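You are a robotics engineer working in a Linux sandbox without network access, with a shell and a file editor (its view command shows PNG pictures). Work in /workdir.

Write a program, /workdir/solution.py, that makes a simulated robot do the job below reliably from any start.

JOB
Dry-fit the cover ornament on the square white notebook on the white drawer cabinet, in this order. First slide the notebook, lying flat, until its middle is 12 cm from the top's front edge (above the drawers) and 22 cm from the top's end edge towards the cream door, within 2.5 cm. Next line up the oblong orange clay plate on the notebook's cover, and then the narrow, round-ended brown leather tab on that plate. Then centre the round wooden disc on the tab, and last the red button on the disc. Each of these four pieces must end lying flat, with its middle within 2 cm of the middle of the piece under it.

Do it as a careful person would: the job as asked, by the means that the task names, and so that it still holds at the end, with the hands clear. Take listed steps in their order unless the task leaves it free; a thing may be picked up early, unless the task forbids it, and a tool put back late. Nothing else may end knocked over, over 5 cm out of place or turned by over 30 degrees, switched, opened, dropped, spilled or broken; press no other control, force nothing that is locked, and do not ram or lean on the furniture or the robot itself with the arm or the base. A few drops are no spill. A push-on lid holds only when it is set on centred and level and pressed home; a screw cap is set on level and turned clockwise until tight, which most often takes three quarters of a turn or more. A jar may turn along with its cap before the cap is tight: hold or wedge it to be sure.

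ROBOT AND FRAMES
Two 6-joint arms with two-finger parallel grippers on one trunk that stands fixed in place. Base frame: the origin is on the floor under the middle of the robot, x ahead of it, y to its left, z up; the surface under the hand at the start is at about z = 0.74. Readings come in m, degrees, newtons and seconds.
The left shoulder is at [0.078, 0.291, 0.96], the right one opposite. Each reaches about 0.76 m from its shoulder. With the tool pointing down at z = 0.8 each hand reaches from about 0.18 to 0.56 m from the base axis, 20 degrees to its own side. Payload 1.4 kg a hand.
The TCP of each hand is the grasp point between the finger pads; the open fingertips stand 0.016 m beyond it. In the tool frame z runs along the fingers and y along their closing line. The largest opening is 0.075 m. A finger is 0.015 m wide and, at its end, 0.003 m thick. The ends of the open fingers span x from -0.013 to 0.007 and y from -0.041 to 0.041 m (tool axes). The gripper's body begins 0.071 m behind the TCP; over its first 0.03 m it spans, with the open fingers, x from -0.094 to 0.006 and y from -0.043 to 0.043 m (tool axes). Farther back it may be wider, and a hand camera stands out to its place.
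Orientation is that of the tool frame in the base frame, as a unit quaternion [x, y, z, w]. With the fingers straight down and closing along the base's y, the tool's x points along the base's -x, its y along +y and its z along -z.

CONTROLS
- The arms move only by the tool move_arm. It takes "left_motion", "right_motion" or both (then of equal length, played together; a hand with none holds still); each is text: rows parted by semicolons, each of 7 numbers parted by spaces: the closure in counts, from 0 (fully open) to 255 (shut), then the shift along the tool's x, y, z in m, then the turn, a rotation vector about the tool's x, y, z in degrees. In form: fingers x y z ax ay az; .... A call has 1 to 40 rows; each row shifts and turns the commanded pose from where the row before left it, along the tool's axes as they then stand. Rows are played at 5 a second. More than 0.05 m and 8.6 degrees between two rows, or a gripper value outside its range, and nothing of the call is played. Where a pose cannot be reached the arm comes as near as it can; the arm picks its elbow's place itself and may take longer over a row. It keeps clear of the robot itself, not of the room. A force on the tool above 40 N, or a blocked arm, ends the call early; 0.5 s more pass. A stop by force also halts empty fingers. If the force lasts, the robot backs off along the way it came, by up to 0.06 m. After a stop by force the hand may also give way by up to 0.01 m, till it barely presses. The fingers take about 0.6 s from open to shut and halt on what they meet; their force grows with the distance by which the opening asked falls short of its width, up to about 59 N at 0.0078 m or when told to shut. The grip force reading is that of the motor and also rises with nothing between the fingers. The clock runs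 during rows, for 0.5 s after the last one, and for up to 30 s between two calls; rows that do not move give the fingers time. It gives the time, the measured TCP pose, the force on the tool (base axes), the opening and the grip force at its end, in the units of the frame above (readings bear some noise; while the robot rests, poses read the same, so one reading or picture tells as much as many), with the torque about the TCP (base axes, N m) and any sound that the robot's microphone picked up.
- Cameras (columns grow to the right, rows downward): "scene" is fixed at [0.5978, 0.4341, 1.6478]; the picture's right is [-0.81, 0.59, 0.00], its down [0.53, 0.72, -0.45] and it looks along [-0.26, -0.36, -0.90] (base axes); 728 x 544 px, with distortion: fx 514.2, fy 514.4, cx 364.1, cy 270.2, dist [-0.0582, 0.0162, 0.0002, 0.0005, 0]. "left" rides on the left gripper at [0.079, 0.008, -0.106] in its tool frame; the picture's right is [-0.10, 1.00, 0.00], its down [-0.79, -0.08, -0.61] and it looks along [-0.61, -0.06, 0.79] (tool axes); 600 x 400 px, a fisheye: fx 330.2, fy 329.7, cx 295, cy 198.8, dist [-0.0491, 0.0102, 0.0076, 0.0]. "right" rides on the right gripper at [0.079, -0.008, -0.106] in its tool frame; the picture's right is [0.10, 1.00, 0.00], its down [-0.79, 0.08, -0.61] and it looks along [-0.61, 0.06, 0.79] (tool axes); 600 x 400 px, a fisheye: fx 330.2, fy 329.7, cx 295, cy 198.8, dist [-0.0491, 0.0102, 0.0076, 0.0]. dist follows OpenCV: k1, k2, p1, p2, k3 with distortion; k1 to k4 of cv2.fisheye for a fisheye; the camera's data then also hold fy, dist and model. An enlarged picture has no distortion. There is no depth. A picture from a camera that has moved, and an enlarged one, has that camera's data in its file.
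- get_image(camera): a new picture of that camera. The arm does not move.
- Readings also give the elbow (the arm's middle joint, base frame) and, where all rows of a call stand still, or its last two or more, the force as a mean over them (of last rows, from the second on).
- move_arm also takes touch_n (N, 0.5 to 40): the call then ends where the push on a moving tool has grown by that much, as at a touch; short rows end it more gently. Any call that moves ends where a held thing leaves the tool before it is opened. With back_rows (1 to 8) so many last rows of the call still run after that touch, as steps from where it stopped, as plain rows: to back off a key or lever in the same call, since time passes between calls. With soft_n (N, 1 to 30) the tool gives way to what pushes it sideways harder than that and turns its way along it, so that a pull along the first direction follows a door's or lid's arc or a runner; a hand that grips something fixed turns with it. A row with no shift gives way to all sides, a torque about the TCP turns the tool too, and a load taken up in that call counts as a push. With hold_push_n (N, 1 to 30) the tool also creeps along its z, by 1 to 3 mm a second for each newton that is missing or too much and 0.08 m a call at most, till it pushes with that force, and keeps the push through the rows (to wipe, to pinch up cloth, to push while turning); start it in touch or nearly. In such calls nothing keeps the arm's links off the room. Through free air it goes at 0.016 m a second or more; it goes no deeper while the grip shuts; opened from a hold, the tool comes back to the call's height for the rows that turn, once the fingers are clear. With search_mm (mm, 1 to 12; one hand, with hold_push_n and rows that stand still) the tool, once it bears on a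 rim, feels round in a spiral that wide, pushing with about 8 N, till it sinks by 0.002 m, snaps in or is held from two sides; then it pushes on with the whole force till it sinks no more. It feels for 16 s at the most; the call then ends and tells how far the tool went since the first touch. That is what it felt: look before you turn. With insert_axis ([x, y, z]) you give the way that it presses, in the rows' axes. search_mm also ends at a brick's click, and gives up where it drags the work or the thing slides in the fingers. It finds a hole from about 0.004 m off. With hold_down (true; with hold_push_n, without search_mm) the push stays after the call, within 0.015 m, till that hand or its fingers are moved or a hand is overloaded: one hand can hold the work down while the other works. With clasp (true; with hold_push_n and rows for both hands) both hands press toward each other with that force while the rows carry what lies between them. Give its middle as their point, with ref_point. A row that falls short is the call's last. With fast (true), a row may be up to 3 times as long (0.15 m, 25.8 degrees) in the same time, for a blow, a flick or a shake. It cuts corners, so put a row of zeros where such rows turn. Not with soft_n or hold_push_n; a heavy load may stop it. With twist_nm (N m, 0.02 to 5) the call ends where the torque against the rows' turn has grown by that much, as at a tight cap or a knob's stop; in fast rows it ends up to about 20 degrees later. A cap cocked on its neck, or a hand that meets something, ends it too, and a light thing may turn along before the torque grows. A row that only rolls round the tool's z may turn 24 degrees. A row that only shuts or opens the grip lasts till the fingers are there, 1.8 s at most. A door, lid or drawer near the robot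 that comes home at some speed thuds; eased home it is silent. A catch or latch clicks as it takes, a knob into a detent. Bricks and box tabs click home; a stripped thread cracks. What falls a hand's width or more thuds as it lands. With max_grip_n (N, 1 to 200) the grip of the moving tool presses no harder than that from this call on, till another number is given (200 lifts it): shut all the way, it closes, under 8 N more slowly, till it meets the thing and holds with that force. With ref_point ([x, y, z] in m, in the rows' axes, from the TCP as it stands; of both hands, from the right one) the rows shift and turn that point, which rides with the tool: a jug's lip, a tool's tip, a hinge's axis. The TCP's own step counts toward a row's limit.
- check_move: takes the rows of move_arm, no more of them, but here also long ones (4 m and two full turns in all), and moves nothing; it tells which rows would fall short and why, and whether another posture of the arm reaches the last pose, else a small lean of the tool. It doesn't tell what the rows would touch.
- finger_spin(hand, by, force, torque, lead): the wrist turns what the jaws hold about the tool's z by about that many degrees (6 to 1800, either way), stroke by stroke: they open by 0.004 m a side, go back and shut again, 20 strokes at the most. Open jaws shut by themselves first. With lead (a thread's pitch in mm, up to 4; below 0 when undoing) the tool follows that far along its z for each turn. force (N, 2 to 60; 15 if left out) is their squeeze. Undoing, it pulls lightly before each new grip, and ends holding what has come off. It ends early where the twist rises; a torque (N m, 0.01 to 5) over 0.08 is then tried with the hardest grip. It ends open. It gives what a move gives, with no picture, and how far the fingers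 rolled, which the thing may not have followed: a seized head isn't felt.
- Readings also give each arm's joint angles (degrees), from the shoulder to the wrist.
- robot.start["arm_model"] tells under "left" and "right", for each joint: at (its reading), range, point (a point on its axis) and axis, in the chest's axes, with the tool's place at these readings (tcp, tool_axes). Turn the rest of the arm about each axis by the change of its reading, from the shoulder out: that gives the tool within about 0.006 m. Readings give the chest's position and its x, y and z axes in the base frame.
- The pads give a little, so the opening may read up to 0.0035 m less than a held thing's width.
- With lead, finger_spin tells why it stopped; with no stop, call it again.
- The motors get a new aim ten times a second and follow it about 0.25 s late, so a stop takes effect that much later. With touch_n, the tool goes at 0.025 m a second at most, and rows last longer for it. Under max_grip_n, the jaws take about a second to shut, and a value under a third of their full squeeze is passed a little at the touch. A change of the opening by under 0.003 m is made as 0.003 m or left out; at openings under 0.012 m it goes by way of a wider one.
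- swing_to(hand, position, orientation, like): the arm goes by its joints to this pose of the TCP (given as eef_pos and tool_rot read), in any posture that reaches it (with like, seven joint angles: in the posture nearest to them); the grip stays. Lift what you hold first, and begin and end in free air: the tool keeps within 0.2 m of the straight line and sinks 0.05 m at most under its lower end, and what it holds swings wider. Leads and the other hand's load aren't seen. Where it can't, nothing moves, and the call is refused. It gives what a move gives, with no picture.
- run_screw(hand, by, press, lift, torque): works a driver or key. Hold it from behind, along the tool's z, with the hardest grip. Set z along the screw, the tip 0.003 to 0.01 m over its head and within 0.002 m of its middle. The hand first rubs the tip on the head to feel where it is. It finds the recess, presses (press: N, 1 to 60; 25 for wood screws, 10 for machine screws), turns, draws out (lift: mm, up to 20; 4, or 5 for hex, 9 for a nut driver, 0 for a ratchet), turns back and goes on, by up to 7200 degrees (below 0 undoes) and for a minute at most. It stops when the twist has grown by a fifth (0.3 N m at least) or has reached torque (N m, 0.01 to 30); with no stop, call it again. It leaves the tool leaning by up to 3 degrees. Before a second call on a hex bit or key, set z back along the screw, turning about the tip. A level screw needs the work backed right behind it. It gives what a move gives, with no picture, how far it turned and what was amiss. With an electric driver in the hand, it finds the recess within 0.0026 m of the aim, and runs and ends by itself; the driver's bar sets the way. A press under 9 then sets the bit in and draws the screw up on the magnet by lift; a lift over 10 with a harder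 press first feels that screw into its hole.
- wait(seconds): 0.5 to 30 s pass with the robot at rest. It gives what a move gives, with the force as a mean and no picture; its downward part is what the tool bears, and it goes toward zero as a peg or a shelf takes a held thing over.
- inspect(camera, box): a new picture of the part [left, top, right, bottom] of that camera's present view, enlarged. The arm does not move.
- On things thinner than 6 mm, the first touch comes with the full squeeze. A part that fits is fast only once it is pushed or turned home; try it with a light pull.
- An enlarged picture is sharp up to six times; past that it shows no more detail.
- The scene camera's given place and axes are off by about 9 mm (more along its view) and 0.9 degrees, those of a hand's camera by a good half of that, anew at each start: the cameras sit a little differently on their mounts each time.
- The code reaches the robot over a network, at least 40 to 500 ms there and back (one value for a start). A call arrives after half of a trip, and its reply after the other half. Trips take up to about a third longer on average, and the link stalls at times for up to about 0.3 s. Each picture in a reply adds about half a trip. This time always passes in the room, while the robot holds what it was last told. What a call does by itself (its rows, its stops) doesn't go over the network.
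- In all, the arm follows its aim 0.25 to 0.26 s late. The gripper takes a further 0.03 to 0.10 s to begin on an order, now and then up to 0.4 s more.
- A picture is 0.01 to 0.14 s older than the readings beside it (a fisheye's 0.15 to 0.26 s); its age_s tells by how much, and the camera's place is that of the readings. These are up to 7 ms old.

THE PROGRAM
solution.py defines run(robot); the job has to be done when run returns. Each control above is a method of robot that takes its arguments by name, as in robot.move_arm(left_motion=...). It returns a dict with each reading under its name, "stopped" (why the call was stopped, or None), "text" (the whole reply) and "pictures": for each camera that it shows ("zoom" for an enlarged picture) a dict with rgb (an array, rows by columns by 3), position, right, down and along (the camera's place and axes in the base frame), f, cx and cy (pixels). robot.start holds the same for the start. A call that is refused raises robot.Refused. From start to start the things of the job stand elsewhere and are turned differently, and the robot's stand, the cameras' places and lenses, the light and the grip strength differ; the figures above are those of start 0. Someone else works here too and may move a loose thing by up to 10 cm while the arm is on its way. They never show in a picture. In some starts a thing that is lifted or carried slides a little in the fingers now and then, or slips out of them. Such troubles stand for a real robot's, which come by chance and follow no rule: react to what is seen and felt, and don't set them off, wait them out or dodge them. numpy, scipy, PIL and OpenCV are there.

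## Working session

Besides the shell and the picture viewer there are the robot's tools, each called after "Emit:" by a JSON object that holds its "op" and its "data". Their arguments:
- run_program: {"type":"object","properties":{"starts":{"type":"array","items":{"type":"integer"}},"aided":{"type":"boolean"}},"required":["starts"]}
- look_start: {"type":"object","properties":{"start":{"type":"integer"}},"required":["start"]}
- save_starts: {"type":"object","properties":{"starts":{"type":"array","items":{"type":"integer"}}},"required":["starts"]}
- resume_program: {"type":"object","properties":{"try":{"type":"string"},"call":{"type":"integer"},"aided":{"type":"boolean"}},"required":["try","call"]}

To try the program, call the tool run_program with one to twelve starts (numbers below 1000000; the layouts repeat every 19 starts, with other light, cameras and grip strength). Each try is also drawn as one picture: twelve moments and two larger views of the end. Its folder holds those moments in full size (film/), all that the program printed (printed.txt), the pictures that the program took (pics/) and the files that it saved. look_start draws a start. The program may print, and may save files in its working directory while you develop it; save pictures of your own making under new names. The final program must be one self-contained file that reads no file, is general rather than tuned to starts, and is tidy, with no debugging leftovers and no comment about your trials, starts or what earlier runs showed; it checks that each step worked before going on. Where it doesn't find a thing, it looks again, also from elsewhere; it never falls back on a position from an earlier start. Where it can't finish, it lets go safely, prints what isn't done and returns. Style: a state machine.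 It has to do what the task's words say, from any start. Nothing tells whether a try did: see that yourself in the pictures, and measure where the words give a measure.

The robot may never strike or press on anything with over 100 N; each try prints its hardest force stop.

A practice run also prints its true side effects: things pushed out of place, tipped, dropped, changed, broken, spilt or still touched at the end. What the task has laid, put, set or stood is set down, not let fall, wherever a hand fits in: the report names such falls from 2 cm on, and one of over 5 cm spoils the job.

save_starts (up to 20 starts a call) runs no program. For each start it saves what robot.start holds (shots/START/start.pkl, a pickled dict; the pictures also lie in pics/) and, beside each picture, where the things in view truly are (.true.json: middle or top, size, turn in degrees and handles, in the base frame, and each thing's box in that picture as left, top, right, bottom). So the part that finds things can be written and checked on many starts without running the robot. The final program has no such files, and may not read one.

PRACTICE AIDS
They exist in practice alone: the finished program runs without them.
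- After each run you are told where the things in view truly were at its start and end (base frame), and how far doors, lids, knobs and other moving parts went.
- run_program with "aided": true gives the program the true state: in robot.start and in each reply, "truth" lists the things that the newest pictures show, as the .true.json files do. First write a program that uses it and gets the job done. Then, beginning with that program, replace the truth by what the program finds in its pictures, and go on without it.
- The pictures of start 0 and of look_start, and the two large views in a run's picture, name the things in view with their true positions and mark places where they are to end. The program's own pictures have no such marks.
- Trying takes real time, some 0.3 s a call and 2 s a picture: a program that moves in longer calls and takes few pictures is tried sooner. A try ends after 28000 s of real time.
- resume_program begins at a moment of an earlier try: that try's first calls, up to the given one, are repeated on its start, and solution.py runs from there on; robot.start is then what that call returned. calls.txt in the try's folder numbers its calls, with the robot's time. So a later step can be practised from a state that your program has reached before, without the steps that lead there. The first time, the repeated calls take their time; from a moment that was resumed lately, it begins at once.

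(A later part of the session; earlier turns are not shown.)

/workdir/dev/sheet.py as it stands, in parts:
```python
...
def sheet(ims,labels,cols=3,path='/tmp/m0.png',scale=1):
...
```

```bash
cd /workdir/dev; ls -la; cat p1_base.py; cat p2_vision.py
```

```text
total 76
drwxr-xr-x 2 agent agent  4096 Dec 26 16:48 .
drwxr-xr-x 7 agent agent  4096 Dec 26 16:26 ..
-rw-r--r-- 1 agent agent  1277 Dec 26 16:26 exp1.py
-rw-r--r-- 1 agent agent  4574 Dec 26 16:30 exp2.py
-rw-r--r-- 1 agent agent  1261 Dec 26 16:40 exp3.py
-rw-r--r-- 1 agent agent  1606 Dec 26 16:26 explib.py
-rw-r--r-- 1 agent agent  3380 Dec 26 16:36 fit0.py
-rw-r--r-- 1 agent agent  1502 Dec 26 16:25 kin.py
-rw-r--r-- 1 agent agent  4577 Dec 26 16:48 p1_base.py
-rw-r--r-- 1 agent agent 20319 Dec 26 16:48 p2_vision.py
-rw-r--r-- 1 agent agent   621 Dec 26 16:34 sheet.py
-rw-r--r-- 1 agent agent  1594 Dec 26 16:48 t_start.py
-rw-r--r-- 1 agent agent  1719 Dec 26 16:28 truepose.py
"""Dry-fit the cover ornament: slide the notebook to its place, then stack the four pieces on it.

World  finds the things by their outlines and keeps one estimate of where they lie and of how far
       each camera, and with it each hand, is from where it is read.
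Arm    moves one soft-jointed arm in that corrected frame and finds surfaces by touch.
Job    is the state machine; every step is checked by sight or feel before the next one begins.
"""
import itertools
from collections import namedtuple

import cv2
import numpy as np
from scipy.spatial.transform import Rotation

# The job. Lengths are in metres and angles in radians, unless a name says degrees.
TOP_Z = 0.74
FROM_FRONT_EDGE, FROM_END_EDGE = 0.12, 0.22
STACK = ("notebook", "plate", "tab", "disc", "button")
PIECES = STACK[1:]
SIDES = ("left", "right")

# A thing is a flat prism with rounded corners. It looks the same when turned by `symmetry_deg`
# (0: round). `hue` and `value` bound its colour, taken relative to the white of the cabinet.
Shape = namedtuple("Shape", "length width radius height symmetry_deg hue value")
SHAPES = {
    "notebook": Shape(0.160, 0.160, 0.002, 0.020, 90, None, (0.55, 2.0)),
    "plate": Shape(0.0705, 0.0505, 0.003, 0.008, 180, (9, 27), (0.58, 2.0)),
    "tab": Shape(0.080, 0.032, 0.012, 0.002, 180, (8, 21), (0.15, 0.90)),
    "disc": Shape(0.0496, 0.0496, 0.0248, 0.008, 0, (22, 48), (0.42, 2.0)),
    "button": Shape(0.030, 0.030, 0.015, 0.005, 0, (-12, 6), (0.30, 2.0)),
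    "corner": Shape(0.30, 0.30, 0.0, 0.0, 360, None, (0.55, 2.0)),  # of front edge and end edge
}

# The gripper, in tool axes.
MAX_GAP = 0.075
TIP = np.array([0.0, 0.0, 0.016])  # the middle between the ends of the fingers
APEX_X, APEX_Y = 0.006, 0.0022  # a finger's point as its camera sees it; y is beyond the pad
UP = np.array([0.0, 0.0, 1.0])


# ---------------------------------------------------------------------------------------------
# Geometry
# ---------------------------------------------------------------------------------------------
def rot(vector):
    return Rotation.from_rotvec(vector).as_matrix()


def rotvec(matrix):
    return Rotation.from_matrix(matrix).as_rotvec()


def turn(yaw):
    """The matrix that turns plane vectors by yaw."""
    c, s = np.cos(yaw), np.sin(yaw)
    return np.array([[c, -s], [s, c]])


def wrap(angle, period):
    return (angle + period / 2) % period - period / 2


def ramp(value, low, high):
    """0 at low, 1 at high, straight between them."""
    return np.clip((value - low) / (high - low), 0.0, 1.0)


def hand_axes(yaw, tilt):
    """Tool axes with a level closing line: the fingers point down, tilted towards yaw."""
    return rot(yaw * UP) @ rot([0.0, -tilt, 0.0]) @ np.diag([-1.0, 1.0, -1.0])


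def outline(name):
    """Points round a thing in its own plane axes, and the outward normal at each."""
    shape = SHAPES[name]
    if name == "corner":
        run = np.linspace(0.01, shape.length, 30)[:, None]
        return (np.vstack([run * [0, -1], run * [1, 0]]),
                np.repeat([[-1.0, 0.0], [0.0, 1.0]], len(run), axis=0))
    step = np.clip(shape.length / 22, 0.0025, 0.006)
    half = np.array([shape.length, shape.width]) / 2 - shape.radius
    points, normals = [], []
    for k, sign in enumerate([(1, 1), (-1, 1), (-1, -1), (1, -1)]):
        count = int(shape.radius * np.pi / 2 / step)
        for i in range(count):
            normals.append(turn((k + (i + 0.5) / count) * np.pi / 2)[:, 0])
            points.append(half * sign + shape.radius * normals[-1])
        normal, along = turn((k + 1) * np.pi / 2).T
        count = int(2 * half[k % 2] / step)
        for i in range(count):
            normals.append(normal)
            points.append(half * sign + shape.radius * normal
                          + along * 2 * half[k % 2] * (i + 0.5) / count)
    return np.array(points), np.array(normals)


OUTLINES = {name: outline(name) for name in SHAPES}


def placed_outline(name, pose):
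    """The outline of a thing at pose (x, y, z of its underside, yaw), in base axes."""
    points, normals = OUTLINES[name]
    return points @ turn(pose[3]).T + pose[:2], normals @ turn(pose[3]).T


def distance_to(name, pose, points):
    """How far plane points lie outside a thing's footprint; negative inside it."""
    shape = SHAPES[name]
    half = np.array([shape.length, shape.width]) / 2 - shape.radius
    excess = np.abs((points - pose[:2]) @ turn(pose[3])) - half
    return (np.linalg.norm(np.maximum(excess, 0), axis=-1)
            + np.minimum(excess.max(axis=-1), 0) - shape.radius)


# ---------------------------------------------------------------------------------------------
# Seeing
# ---------------------------------------------------------------------------------------------
CELL = 0.002  # grid of the coarse search
DIRECTIONS = 16
SEARCH_MIDDLE, SEARCH_HALF = np.array([0.50, -0.08]), np.array([0.27, 0.46])

# Edge points of one thing in one picture: their indices in its outline, their heights above its
# underside, their pixels and their normals in the picture.
Marks = namedtuple("Marks", "index height pixels normals")
Sighting = namedtuple("Sighting", "pose marks")


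def sample(image, pixels, border=0.0):
    pixels = pixels.astype(np.float32)
    return cv2.remap(image, pixels[..., 0], pixels[..., 1], cv2.INTER_LINEAR, borderValue=border)


def contrast(name, inside, outside):
    """The step in Lab colour across an edge, in units of a clear edge of that thing."""
    step = inside - outside
    if name == "notebook":  # lighter and less pink than its sides, its shadow and the cabinet
        return (step[..., 0] - step[..., 1]) / 3.0
    return np.sqrt(np.square(step).sum(axis=-1)) / (18.0 if name == "corner" else 14.0)


class View:
    """One picture with its camera. An `offset` shifts that camera and turns it about `pivot`."""

    def __init__(self, picture, camera, pivot=None):
        self.picture, self.camera = picture, camera
        self.centre = np.array(picture["position"], float)
        self.pivot = self.centre.copy() if pivot is None else pivot
        self.axes = rot(rotvec(np.array([picture[k] for k in ("right", "down", "along")]).T))
        self.focal = np.array([picture["f"], picture.get("fy", picture["f"])])
        self.middle = np.array([picture["cx"], picture["cy"]])
        self.dist = np.array(picture.get("dist", np.zeros(5)), float)
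        rgb = cv2.GaussianBlur(picture["rgb"].astype(np.float32), (0, 0), 0.8)
        rgb /= self.white(rgb)
        self.lab = cv2.cvtColor(np.clip(0.8 * rgb, 0, 1), cv2.COLOR_RGB2Lab)
        hue, self.saturation, self.value = cv2.split(cv2.cvtColor(rgb, cv2.COLOR_RGB2HSV))
        self.hue = wrap(hue, 360)
        robot = ((self.value < 0.45) & (self.saturation * self.value < 0.11)).astype(np.uint8)
        robot = cv2.morphologyEx(robot, cv2.MORPH_OPEN, np.ones((5, 5)))
        self.hidden = cv2.dilate(robot, np.ones((5, 5))).astype(np.float32)

    def white(self, rgb):
        """The colour of the cabinet's top in this picture."""
        spots = np.mgrid[0.33:0.70:0.01, -0.30:0.20:0.01, TOP_Z:TOP_Z + 0.5].reshape(3, -1).T
        colours = sample(rgb, self.project(spots, np.zeros(6))[None])[0]
        colours = colours[colours.min(axis=1) > np.maximum(0.65 * colours.max(axis=1), 70)]
        if len(colours) < 30:
            return np.percentile(rgb.reshape(-1, 3), 90, axis=0).astype(np.float32) + 1
        light = colours.sum(axis=1)
        return np.median(colours[light >= np.median(light)], axis=0)

    def eye(self, offset):
        return self.pivot + offset[:3] + rot(offset[3:]) @ (self.centre - self.pivot)

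    def project(self, points, offset):
        local = (points - self.eye(offset)) @ (rot(offset[3:]) @ self.axes)
        across = np.maximum(np.hypot(local[..., 0], local[..., 1]), 1e-9)
        angle, k = np.minimum(np.arctan2(across, local[..., 2]), 1.4), self.dist
        if self.picture.get("model") == "fisheye":
            radius = angle * np.polyval([*k[3::-1], 1.0], angle ** 2)
        else:
            radius = np.tan(angle) * np.polyval([k[4], k[1], k[0], 1.0], np.tan(angle) ** 2)
        return local[..., :2] * (radius / across)[..., None] * self.focal + self.middle

    def fisheye_ray(self, pixel):
        plane = (pixel - self.middle) / self.focal
        angle = radius = np.linalg.norm(plane)
        for _ in range(8):
            angle = radius / np.polyval([*self.dist[3::-1], 1.0], angle ** 2)
        return self.axes @ np.append(np.sin(angle) * plane / radius, np.cos(angle))

    def likeness(self, name):
        """For each pixel, from 0 to 1: could it be the colour of this thing?"""
        shape = SHAPES[name]
        low, high = shape.value
        fit = ramp(self.value, low - 0.1, low) * ramp(self.value, high + 0.08, high)
        if shape.hue is None:
            return fit * ramp(self.saturation, 0.30, 0.18)
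        low, high = shape.hue
        return (fit * ramp(self.saturation, 0.15, 0.30)
                * ramp(self.hue, low - 5, low) * ramp(self.hue, high + 5, high))

    def hide(self, name, pose, offset):
        """Masks a thing, so that the edges it covers don't count against the things under it."""
        points = placed_outline(name, pose)[0]
        solid = np.vstack([np.insert(points, 2, pose[2] + h, axis=1)
                           for h in (0.0, SHAPES[name].height)])
        hull = cv2.convexHull(self.project(solid, offset).round().astype(np.int32))
        cv2.fillConvexPoly(self.hidden, hull, 1.0)

    def edge_levels(self, name, points, normals, offset):
        """The height at which each outline point shows as an edge, and whether it shows at all."""
        facing = ((self.eye(offset)[:2] - points) * normals).sum(axis=-1)
        if name == "corner":  # the top's edges stand out only against the floor beyond them
            return np.zeros(facing.shape), facing < -0.02
        own_sides = name in ("plate", "button")  # their sides have the colour of their faces
        height = np.where(own_sides & (facing > 0), 0.0, SHAPES[name].height)
        return height, np.ones(facing.shape, bool)

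    def match(self, name, offset, middle, half, z, yaws):
        """The pose within `half` of `middle`, at height z, where the outline meets most edges."""
        points, normals = OUTLINES[name]
        pad = int(np.linalg.norm(points, axis=1).max() / CELL) + 2
        nx, ny = (np.asarray(half) / CELL).astype(int)
        grid = middle + CELL * np.moveaxis(
            np.mgrid[-nx - pad:nx + pad + 1, -ny - pad:ny + pad + 1], 0, -1)
        stack = np.dstack([self.lab, self.likeness(name)])
        layers = {}
        for height in {0.0, SHAPES[name].height}:
            pixels = self.project(np.insert(grid, 2, z + height, axis=2), offset)
            layers[height] = (cv2.GaussianBlur(sample(stack, pixels), (0, 0), 0.6),
                              sample(self.hidden, pixels, 1.0))
        span = 1.6 if name in PIECES else 2.3
        votes = np.zeros((DIRECTIONS, *grid.shape[:2]), np.float32)
        for k in range(DIRECTIONS):
            normal = turn(2 * np.pi * k / DIRECTIONS)[:, 0]
            heights, shown = self.edge_levels(name, grid, normal, offset)
            for height, (colour, hidden) in layers.items():
                use = shown & (heights == height)
                if use.any():
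                    inside, outside = (self.shifted(colour, s * normal) for s in (-span, span))
                    use &= sum(self.shifted(hidden, s * normal) for s in (-span, span)) < 0.2
                    edge = ramp(contrast(name, inside[..., :3], outside[..., :3]), 0.25, 1.0)
                    votes[k] += use * (inside[..., 3] * edge - 0.35)
        best, best_pose = 0.0, None
        for yaw in yaws:
            cells = np.round(points @ turn(yaw).T / CELL).astype(int) + pad
            angles = np.arctan2(normals[:, 1], normals[:, 0]) + yaw
            bins = np.round(angles * DIRECTIONS / (2 * np.pi)).astype(int) % DIRECTIONS
            score = np.zeros((2 * nx + 1, 2 * ny + 1), np.float32)
            for (i, j), k in zip(cells, bins):
                score += votes[k, i:i + 2 * nx + 1, j:j + 2 * ny + 1]
            score = cv2.GaussianBlur(score, (0, 0), 0.8) / len(points)
            if score.max() > best:
                i, j = np.unravel_index(score.argmax(), score.shape)
                best, best_pose = score.max(), np.array([*grid[i + pad, j + pad], z, yaw])
        return best, best_pose

    @staticmethod
    def shifted(layer, cells):
        matrix = np.array([[1.0, 0.0, -cells[1]], [0.0, 1.0, -cells[0]]])
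        return cv2.warpAffine(layer, matrix, layer.shape[1::-1], borderMode=cv2.BORDER_REPLICATE)

    def marks(self, name, pose, offset, reach):
        """The edges within `reach` of the outline, and how many outline points are in sight."""
        points, normals = placed_outline(name, pose)
        height, shown = self.edge_levels(name, points, normals, offset)
        pixels, out, along = (
            self.project(np.column_stack([points + step, pose[2] + height]), offset)
            for step in (0.0, 0.001 * normals, 0.001 * normals @ turn(np.pi / 2)))
        along = along - pixels
        along /= np.maximum(np.linalg.norm(along, axis=1, keepdims=True), 1e-9)
        across = along @ turn(np.pi / 2)
        per_mm = ((out - pixels) * across).sum(axis=1)
        across *= np.sign(per_mm)[:, None]
        limit = np.maximum(np.abs(per_mm) * reach * 1000, 2.0)[:, None]
        steps = np.arange(-15.0, 15.1, 0.5)
        lines = pixels[:, None] + steps[:, None] * across[:, None]
        lab = np.mean([sample(self.lab, lines + s * along[:, None]) for s in (-2, 0, 2)], axis=0)
        hidden = sample(self.hidden, lines, 1.0) > 0.1
        near = np.abs(steps) <= limit
        shown &= ~(hidden & (np.abs(steps) <= 3)).any(axis=1)
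        inside = np.roll(sample(self.likeness(name), lines), 5, axis=1)
        sharp, clear = (contrast(name, np.roll(lab, n, axis=1), np.roll(lab, -n, axis=1)) * inside
                        for n in (2, 4))
        usable = near & (np.abs(steps) <= 12) & ~hidden & ~np.roll(hidden, -4, axis=1)
        peaks = usable & (sharp >= np.roll(sharp, 1, axis=1)) & (sharp >= np.roll(sharp, -1, axis=1))
        score = peaks * np.sqrt(np.maximum(sharp, 0)) * np.exp(-0.7 * (steps / limit) ** 2)
        rows, best = np.arange(len(points)), score.argmax(axis=1)
        index = np.flatnonzero(shown & (score[rows, best] > 0) & (clear[rows, best] > 0.45))
        before, peak, after = (sharp[index, best[index] + i] for i in (-1, 0, 1))
        shift = steps[best[index]] + 0.25 * (before - after) / (before - 2 * peak + after - 1e-6)
        found = pixels[index] + shift[:, None] * across[index]
        return Marks(index, height[index], found, across[index]), shown.sum()

    def misfit(self, name, marks, pose, offset):
        """How many pixels the outline lies from its marks."""
        points = placed_outline(name, pose)[0][marks.index]
        pixels = self.project(np.column_stack([points, pose[2] + marks.height]), offset)
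        return ((pixels - marks.pixels) * marks.normals).sum(axis=1)

    def finger_point(self, near):
        """The pixel of the finger's point near a pixel, if it stands out against a light ground."""
        scale, size = 3, np.array([61, 71])
        patch = cv2.getRectSubPix(self.value, tuple(size), tuple(near))
        patch = cv2.resize(patch, None, fx=scale, fy=scale)
        dark, light = np.percentile(patch, [5, 75])
        labels = cv2.connectedComponents((patch < (dark + light) / 2).astype(np.uint8))[1]
        low = labels[-1][labels[-1] > 0]
        if light - dark < 0.4 or len(low) == 0:
            return None
        ys, xs = np.nonzero(labels == np.bincount(low).argmax())
        top = ys.min()
        width = np.count_nonzero(ys == top + 8 * scale) / scale
        if top < 3 * scale or not 5 < width < 14:
            return None
        point = np.array([xs[ys < top + 2 * scale].mean(), top])
        return near + (point - 1) / scale - (size - 1) / 2


class World:
    """A Kalman filter over the cameras' offsets and the things' poses (x, y, underside, yaw)."""

    ANYWHERE = np.array([0.05, 0.05, 0.0003, 0.5])

    def __init__(self):
        self.slot, size = {}, 0
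        for name in (*SIDES, "scene", *SHAPES):
            self.slot[name] = slice(size, size + (4 if name in SHAPES else 6))
            size = self.slot[name].stop
        self.mean, self.cov = np.zeros(size), np.eye(size) * 1e-8
        for side in SIDES:
            self.loosen(side, [0.007] * 3 + [0.04] * 3)
        self.loosen("scene", [0.012] * 3 + [0.016] * 3)
        self.known = set()
        self.held = None

    def __getitem__(self, name):
        return self.mean[self.slot[name]].copy()

    def loosen(self, name, sigma):
        self.cov[self.slot[name], self.slot[name]] += np.diag(np.square(sigma))

    def put(self, name, pose, sigma):
        """Starts a thing's estimate afresh."""
        self.mean, self.cov = self.reset(self.mean, self.cov, name, pose, sigma)
        self.known.add(name)

    def reset(self, mean, cov, name, pose, sigma):
        mean, cov, slot = mean.copy(), cov.copy(), self.slot[name]
        cov[slot, :] = cov[:, slot] = 0.0
        mean[slot], cov[slot, slot] = pose, np.diag(np.square(sigma))
        return mean, cov

    def upper_face(self, name):
        return self[name][2] + SHAPES[name].height

    def resting_height(self, name, place):
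        """The height of what a thing with its middle at this place lies on."""
        earlier = STACK[:STACK.index(name)] if name in STACK else ()
        return max([TOP_Z] + [self.upper_face(other) for other in earlier
                              if other in self.known and other != self.held
                              and distance_to(other, self[other], place) < 0])

    def observe(self, view, wanted=()):
        """Takes in a picture and returns the things seen; `wanted` ones are sought all over it."""
        for name in self.known - {"corner"}:
            self.loosen(name, [0.0004, 0.0004, 0.0, 0.004])
        sightings = {}
        for name in sorted((*STACK[::-1], "corner"), key=lambda n: n != self.held):
            found = self.find_near(view, name) if name in self.known else None
            if found is None and name in wanted and name != self.held:
                found = self.find_anywhere(view, name)
            if found is not None:
                sightings[name] = found
            if name in PIECES and (found is not None or name == self.held):
                view.hide(name, self[name] if found is None else found.pose, self[view.camera])
        self.fuse(view, sightings)
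        return set(sightings)

    def find_near(self, view, name):
        pose, offset = self[name], self[view.camera]
        spread = np.sqrt(np.diag(self.cov))
        camera, own = spread[self.slot[view.camera]], spread[self.slot[name]]
        lever = np.linalg.norm(pose[:3] - view.pivot)
        half = min(0.012 + 2 * np.linalg.norm([camera[:3].max(), lever * camera[3:].max()]), 0.06)
        count = 0 if SHAPES[name].symmetry_deg == 0 else 2 if own[3] < 0.1 else 6
        yaws = pose[3] + np.radians(4 if name in PIECES else 2.5) * np.arange(-count, count + 1)
        guess = view.match(name, offset, pose[:2], [half, half], pose[2], yaws)[1]
        return self.refine(view, name, guess, least_in_sight=0.35)

    def find_anywhere(self, view, name):
        offset, symmetry = self[view.camera], SHAPES[name].symmetry_deg
        step = 7.5 if name in PIECES else 3.0
        yaws = np.radians(np.arange(-15, 16, step) if name == "corner"
                          else np.arange(-symmetry / 2, symmetry / 2, step) if symmetry else [0.0])
        guesses = [view.match(name, offset, SEARCH_MIDDLE, SEARCH_HALF, TOP_Z, yaws)]
        if name in PIECES and "notebook" in self.known:
            guesses.append(view.match(name, offset, self["notebook"][:2], [0.08, 0.08],
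                                      self.upper_face("notebook") + 0.004, yaws))
        for _, guess in sorted(guesses, key=lambda g: -g[0]):
            if guess is None:
                continue
            z = self.resting_height(name, guess[:2])
            eye = view.eye(offset)
            middle = (eye + (guess[:3] - eye) * (z - eye[2]) / (guess[2] - eye[2]))[:2]
            guess = view.match(name, offset, middle, [0.012, 0.012], z, yaws)[1]
            found = self.refine(view, name, guess, least_in_sight=0.5)
            if found is not None:
                return found
        return None

    def refine(self, view, name, guess, least_in_sight):
        """Fits one thing to the picture from a guess; returns the sighting if it is a sound one."""
        if guess is None:
            return None
        sigma = [0.02, 0.02, 0.006 if name == self.held else 0.002, 0.3]
        prior = self.reset(self.mean, self.cov, name, guess, sigma)
        state, slot, camera = prior[0], self.slot[name], self.slot[view.camera]
        for reach in (0.005, 0.003, 0.002, 0.002):
            marks, in_sight = view.marks(name, state[slot], state[camera], reach)
            if len(marks.index) < 10:
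                return None
            state = self.solve(view, {name: marks}, *prior, state, spread=reach * 500)[0]
        good = np.abs(view.misfit(name, marks, state[slot], state[camera])) < 1.3
        marks = Marks(*(column[good] for column in marks))
        normals = OUTLINES[name][1]
        weakest_way = np.linalg.eigvalsh(normals[marks.index].T @ normals[marks.index])[0]
        if (in_sight < least_in_sight * len(normals) or weakest_way < 0.08 * len(normals)
                or good.sum() < (0.72 if name in PIECES else 0.55) * in_sight):
            return None
        return Sighting(np.array([*state[slot][:2], guess[2], state[slot][3]]), marks)

    def solve(self, view, marks, mean, cov, state, spread=1.5):
        """Gauss-Newton over prior and marks: the new state, its information and its cost."""
        prior = np.linalg.inv(cov)
        for _ in range(3):
            information, pull = prior.copy(), prior @ (mean - state)
            cost = (state - mean) @ prior @ (state - mean)
            for name, found in marks.items():
                index = np.r_[self.slot[name], self.slot[view.camera]]
                trials = state[index] + 1e-5 * np.eye(11, 10, -1)
                error, *moved = (view.misfit(name, found, x[:4], x[4:]) for x in trials)
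                slope = (np.array(moved) - error).T / 1e-5
                weight = 16.0 / len(error) / (1 + (error / spread) ** 2)
                information[np.ix_(index, index)] += slope.T @ (weight[:, None] * slope)
                pull[index] -= slope.T @ (weight * error)
                cost += 16.0 * np.mean(np.square(error))
            state = state + np.linalg.solve(information, pull)
        return state, information, cost

    def fuse(self, view, sightings):
        """Updates the filter. A thing that doesn't fit its old place is taken to have been moved."""
        marks = {name: found.marks for name, found in sightings.items()}

        def attempt(moved):
            mean, cov, start = self.mean, self.cov, self.mean.copy()
            for name, found in sightings.items():
                pose, period = found.pose.copy(), np.radians(SHAPES[name].symmetry_deg)
                old_yaw = self[name][3]
                pose[3] = old_yaw + (wrap(pose[3] - old_yaw, period) if period else 0.0)
                if period and abs(pose[3] - found.pose[3]) > 1e-6:
                    pose[3] = found.pose[3]
                    mean = mean.copy()
                    mean[self.slot[name]][3] = pose[3] + wrap(old_yaw - pose[3], period)
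                elif not period:
                    pose[3] = found.pose[3]
                    mean = mean.copy()
                    mean[self.slot[name]][3] = pose[3]
                if name in moved:
                    sigma = self.ANYWHERE + [0, 0, 0.005 * (name == self.held), 0]
                    mean, cov = self.reset(mean, cov, name, pose, sigma)
                start[self.slot[name]] = pose
            return self.solve(view, marks, mean, cov, start, spread=np.inf)

        moved = {name for name in sightings if name not in self.known or name == self.held}
        result = attempt(moved)
        while result[2] > 20 and set(sightings) - moved:
            options = {name: attempt(moved | {name}) for name in sorted(set(sightings) - moved)}
            name = min(options, key=lambda n: options[n][2] + 30 * (n == "corner"))
            if options[name][2] > result[2] - 18:
                break
            moved.add(name)
            result = options[name]
        self.mean, self.cov = result[0], np.linalg.inv(result[1])
        self.known |= set(sightings)
        self.last = (moved, result[2], sightings)
```

```bash
cd /workdir/dev; cat kin.py explib.py t_start.py sheet.py; ls ../runs ../shots
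```

```text
import numpy as np
from scipy.spatial.transform import Rotation as Rot
def rot(v): return Rot.from_rotvec(v).as_matrix()
class Kin:
    def __init__(s,start,side):
        m=start['arm_model'][side]; keep=[0,1,3,4,5,6]
        s.at=np.radians(np.array(m['at'])[keep]); s.rng=np.radians(np.array(m['range'])[keep])
        C=np.array(start['chest axes']).T; c=np.array(start['chest position'])
        s.pt=np.array(m['point'])[keep]@C.T+c; ax=np.array(m['axis'])[keep]@C.T; s.ax=ax/np.linalg.norm(ax,axis=1)[:,None]
        s.p0=C@np.array(m['tcp'])+c; s.R0=Rot.from_matrix(C@np.array(m['tool_axes']).T).as_matrix()
    def fk(s,q):
        R=np.eye(3);t=np.zeros(3);P=[];A=[]
        for i in range(6):
            P.append(R@s.pt[i]+t);A.append(R@s.ax[i])
            r=rot(s.ax[i]*(q[i]-s.at[i])); t=t+R@(s.pt[i]-r@s.pt[i]); R=R@r
        return R@s.p0+t,R@s.R0,np.array(P),np.array(A)
    def ik(s,p,R,q=None):
        q=s.at.copy() if q is None else q.copy()
        for it in range(60):
            pp,RR,P,A=s.fk(q); e=np.r_[p-pp,0.3*Rot.from_matrix(R@RR.T).as_rotvec()]
            if np.linalg.norm(e)<1e-4: break
            J=np.vstack([np.cross(A,pp-P).T,0.3*A.T])
            d=np.linalg.solve(J.T@J+1e-4*np.eye(6),J.T@e); d*=min(1,0.4/np.abs(d).max())
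            q=np.clip(q+d,s.rng[:,0],s.rng[:,1])
        return q,np.linalg.norm(e)
DOWN=np.diag([-1.,1,-1])
def tool(yaw,tilt,roll=0):
    return rot([0,0,np.radians(yaw)])@rot([np.radians(roll),0,0])@rot([0,-np.radians(tilt),0])@DOWN
import pickle
class Rig:
    def __init__(s,robot):
        s.r=robot; s.last=robot.start; s.log=[('start',{},robot.start)]
        s.cmd={h:(np.array(s.last[h+'_eef_pos']),Rot.from_quat(s.last[h+'_tool_rot']).as_matrix()) for h in ('left','right')}
        s.grip={'left':0,'right':0}
    def meas(s,h): return np.array(s.last[h+'_eef_pos']),Rot.from_quat(s.last[h+'_tool_rot']).as_matrix()
    def call(s,name,tag='',**kw):
        r=getattr(s.r,name)(**kw)
        s.log.append((name,dict(kw,tag=tag,cmd=dict(s.cmd)),r))
        if 'left_eef_pos' in r: s.last=r
        return r
    def goto(s,h,p,R=None,grip=None,step=0.03,still=0,tag='',**kw):
        p0,R0=s.cmd[h]; p=np.array(p,float); R=R0 if R is None else R
        if grip is not None: s.grip[h]=grip
        rv=Rot.from_matrix(R0.T@R).as_rotvec()
        n=int(max(1,np.ceil(np.linalg.norm(p-p0)/step),np.ceil(np.degrees(np.linalg.norm(rv))/6)))
        rows=[];Rc=R0
        for i in range(n):
            d=Rc.T@(p-p0)/n; rows.append([s.grip[h],*d,*np.degrees(rv/n)]); Rc=Rc@rot(rv/n)
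        rows+=[[s.grip[h],0,0,0,0,0,0]]*still
        s.cmd[h]=(p,R)
        r=s.call('move_arm',tag,**{h+'_motion':'; '.join('%d '%x[0]+' '.join('%.5f'%v for v in x[1:]) for x in rows)},**kw)
        pm,Rm=s.meas(h)
        print(tag,h,'t',r['t'],'cmd',p.round(4),'err mm',((pm-p)*1000).round(1),'deg',np.degrees(Rot.from_matrix(Rm@R.T).as_rotvec()).round(1),'F',r[h+'_contact_force'],'gap',r[h+'_finger_gap'],r[h+'_finger_force'],r['stopped'],list(r.get('pictures',{})))
        return r
    def save(s):
        pickle.dump(s.log,open('log.pkl','wb'))
import pickle,json,sys,time
exec(open('p1_base.py').read()+open('p2_vision.py').read())
from sheet import sheet
np.set_printoptions(precision=0,suppress=True,linewidth=200)
NM={'notebook':'notebook','slab':'plate','tab':'tab','blank':'disc','button':'button'}
def truth_dict(tr):
    T={}
    for t in tr:
        n=t['name'].split()[-1]
        if n in NM: T[NM[n]]=np.array([*t['centre'][:2],t['foot_top_z'][0],np.radians(t['yaw'])])
        if t['name']=='side cabinet top': T['corner']=np.array([t['top'][0]-.219,t['top'][1]+.38,.74,0])
    return T
def draw(w,v):
    out=v.picture['rgb'].copy()
    for n,s in w.last[2].items():
        for u in s.marks.pixels: cv2.circle(out,(int(u[0]*16),int(u[1]*16)),20,(0,0,255) if n in('corner','tab') else (0,255,0),-1,cv2.LINE_AA,4)
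    return out
if __name__=='__main__':
  outs=[]
  for s in range(19):
    d=pickle.load(open(f'/workdir/shots/{s}/start.pkl','rb')); T={}
    for c in ['scene','left','right']: T.update(truth_dict(json.load(open(f'/workdir/shots/{s}/pics/000_{c}.true.json'))['things']))
    for c in ['scene','right','left']:
        w=World(); t0=time.time()
        v=View(d['pictures'][c],c,None if c=='scene' else np.array(d[c+'_eef_pos'])); seen=w.observe(v,tuple(SHAPES))
        print(s,c[0],'%.1fs'%(time.time()-t0),' '.join(f"{n[:3]}{((w[n]-T[n])[:2]*1000).round().astype(int).tolist()}{len(w.last[2][n].marks.index)}".replace(' ','') for n in SHAPES if n in seen),'| miss',[n[:3] for n in SHAPES if n not in seen] if c!='left' else '','c%.0f'%w.last[1])
        cv2.imwrite(f'/tmp/d_{s}_{c}.png',draw(w,v)[...,::-1])
import cv2,numpy as np
def sheet(ims,labels,cols=3,path='/tmp/m0.png',scale=1):
    o=[]
    for i,l in zip(ims,labels):
        i=np.ascontiguousarray(i[...,::-1]).copy()
        if scale!=1: i=cv2.resize(i,None,fx=scale,fy=scale,interpolation=cv2.INTER_AREA if scale<1 else cv2.INTER_CUBIC)
        cv2.putText(i,str(l),(5,20),0,.6,(0,160,0),2); o.append(i)
    H=max(i.shape[0] for i in o);W=max(i.shape[1] for i in o)
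    o=[np.pad(i,((0,H-i.shape[0]),(0,W-i.shape[1]),(0,0))) for i in o]
    while len(o)%cols: o.append(o[0]*0)
    cv2.imwrite(path,np.vstack([np.hstack(o[i:i+cols]) for i in range(0,len(o),cols)]))
../runs:
002_start18
003_start0
004_start1
005_start0
005_start15
005_start17

../shots:
0
1
10
11
12
13
14
15
16
17
18
2
3
4
5
6
7
8
9
```

```bash
cd /workdir/dev; cat exp3.py; cat > /tmp/v1.py <<'E'
import pickle,sys
sys.path.insert(0,'/workdir/dev')
from sheet import sheet
ims=[];lb=[]
for s in (0,15,17):
    L=pickle.load(open(f'/workdir/runs/005_start{s}/log.pkl','rb'))
    for n,kw,r in L:
        if n in('get_image','inspect'):
            for c,p in r['pictures'].items(): ims.append(p['rgb']); lb.append(f"{s} {kw['tag']} {c}")
print(lb)
sheet(ims,lb,cols=4,scale=0.55)
E
python3 /tmp/v1.py
```

```text
TIP=np.array([0,0,.016])
def run(robot):
    g=Rig(robot); K={h:Kin(robot.start,h) for h in ('left','right')}
    def snap(h,tag): return g.call('get_image',tag,camera=h)
    def go(h,p,R,**kw):
        p=np.array(p)-R@TIP
        if K[h].ik(p,R)[1]>1e-3: print('unreachable',p); return
        g.goto(h,p,R,still=1,**kw)
    def zoom(P,w,tag):
        pic=robot.start['pictures']['scene']; X=(np.array(P)-pic['position']); D=X@pic['along']; u=pic['f']*X@pic['right']/D+pic['cx']; v=pic['f']*X@pic['down']/D+pic['cy']; r=w*pic['f']/D
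        g.call('inspect',tag,camera='scene',box=[int(max(0,u-r)),int(max(0,v-r*.75)),int(min(727,u+r)),int(min(543,v+r*.75))])
    try:
        go('right',[.36,-.19,.92],tool(0,0),tag='s1'); snap('right','s1')
        go('left',[.36,.14,.92],tool(0,0),tag='s2'); snap('left','s2')
        go('right',[.28,-.32,.93],tool(0,0),tag='park'); snap('right','rpark')
        go('left',[.45,.04,.91],tool(50,5),tag='s3'); snap('left','s3')
        go('left',[.42,.14,.91],tool(-50,0),tag='s4'); snap('left','s4')
        go('left',[.26,.44,.93],tool(0,0),tag='park')
        snap('scene','scene'); zoom([.48,.08,.75],.27,'zoom')
        go('right',[.42,-.06,.88],tool(65,10),tag='s5'); snap('right','s5')
    finally:
        g.save()
['0 s1 right', '0 s2 left', '0 rpark right', '0 s3 left', '0 s4 left', '0 scene scene', '0 zoom zoom', '0 s5 right', '15 s1 right', '15 s2 left', '15 rpark right', '15 s3 left', '15 s4 left', '15 scene scene', '15 zoom zoom', '15 s5 right', '17 s1 right', '17 s2 left', '17 rpark right', '17 s3 left', '17 s4 left', '17 scene scene', '17 zoom zoom', '17 s5 right']
```

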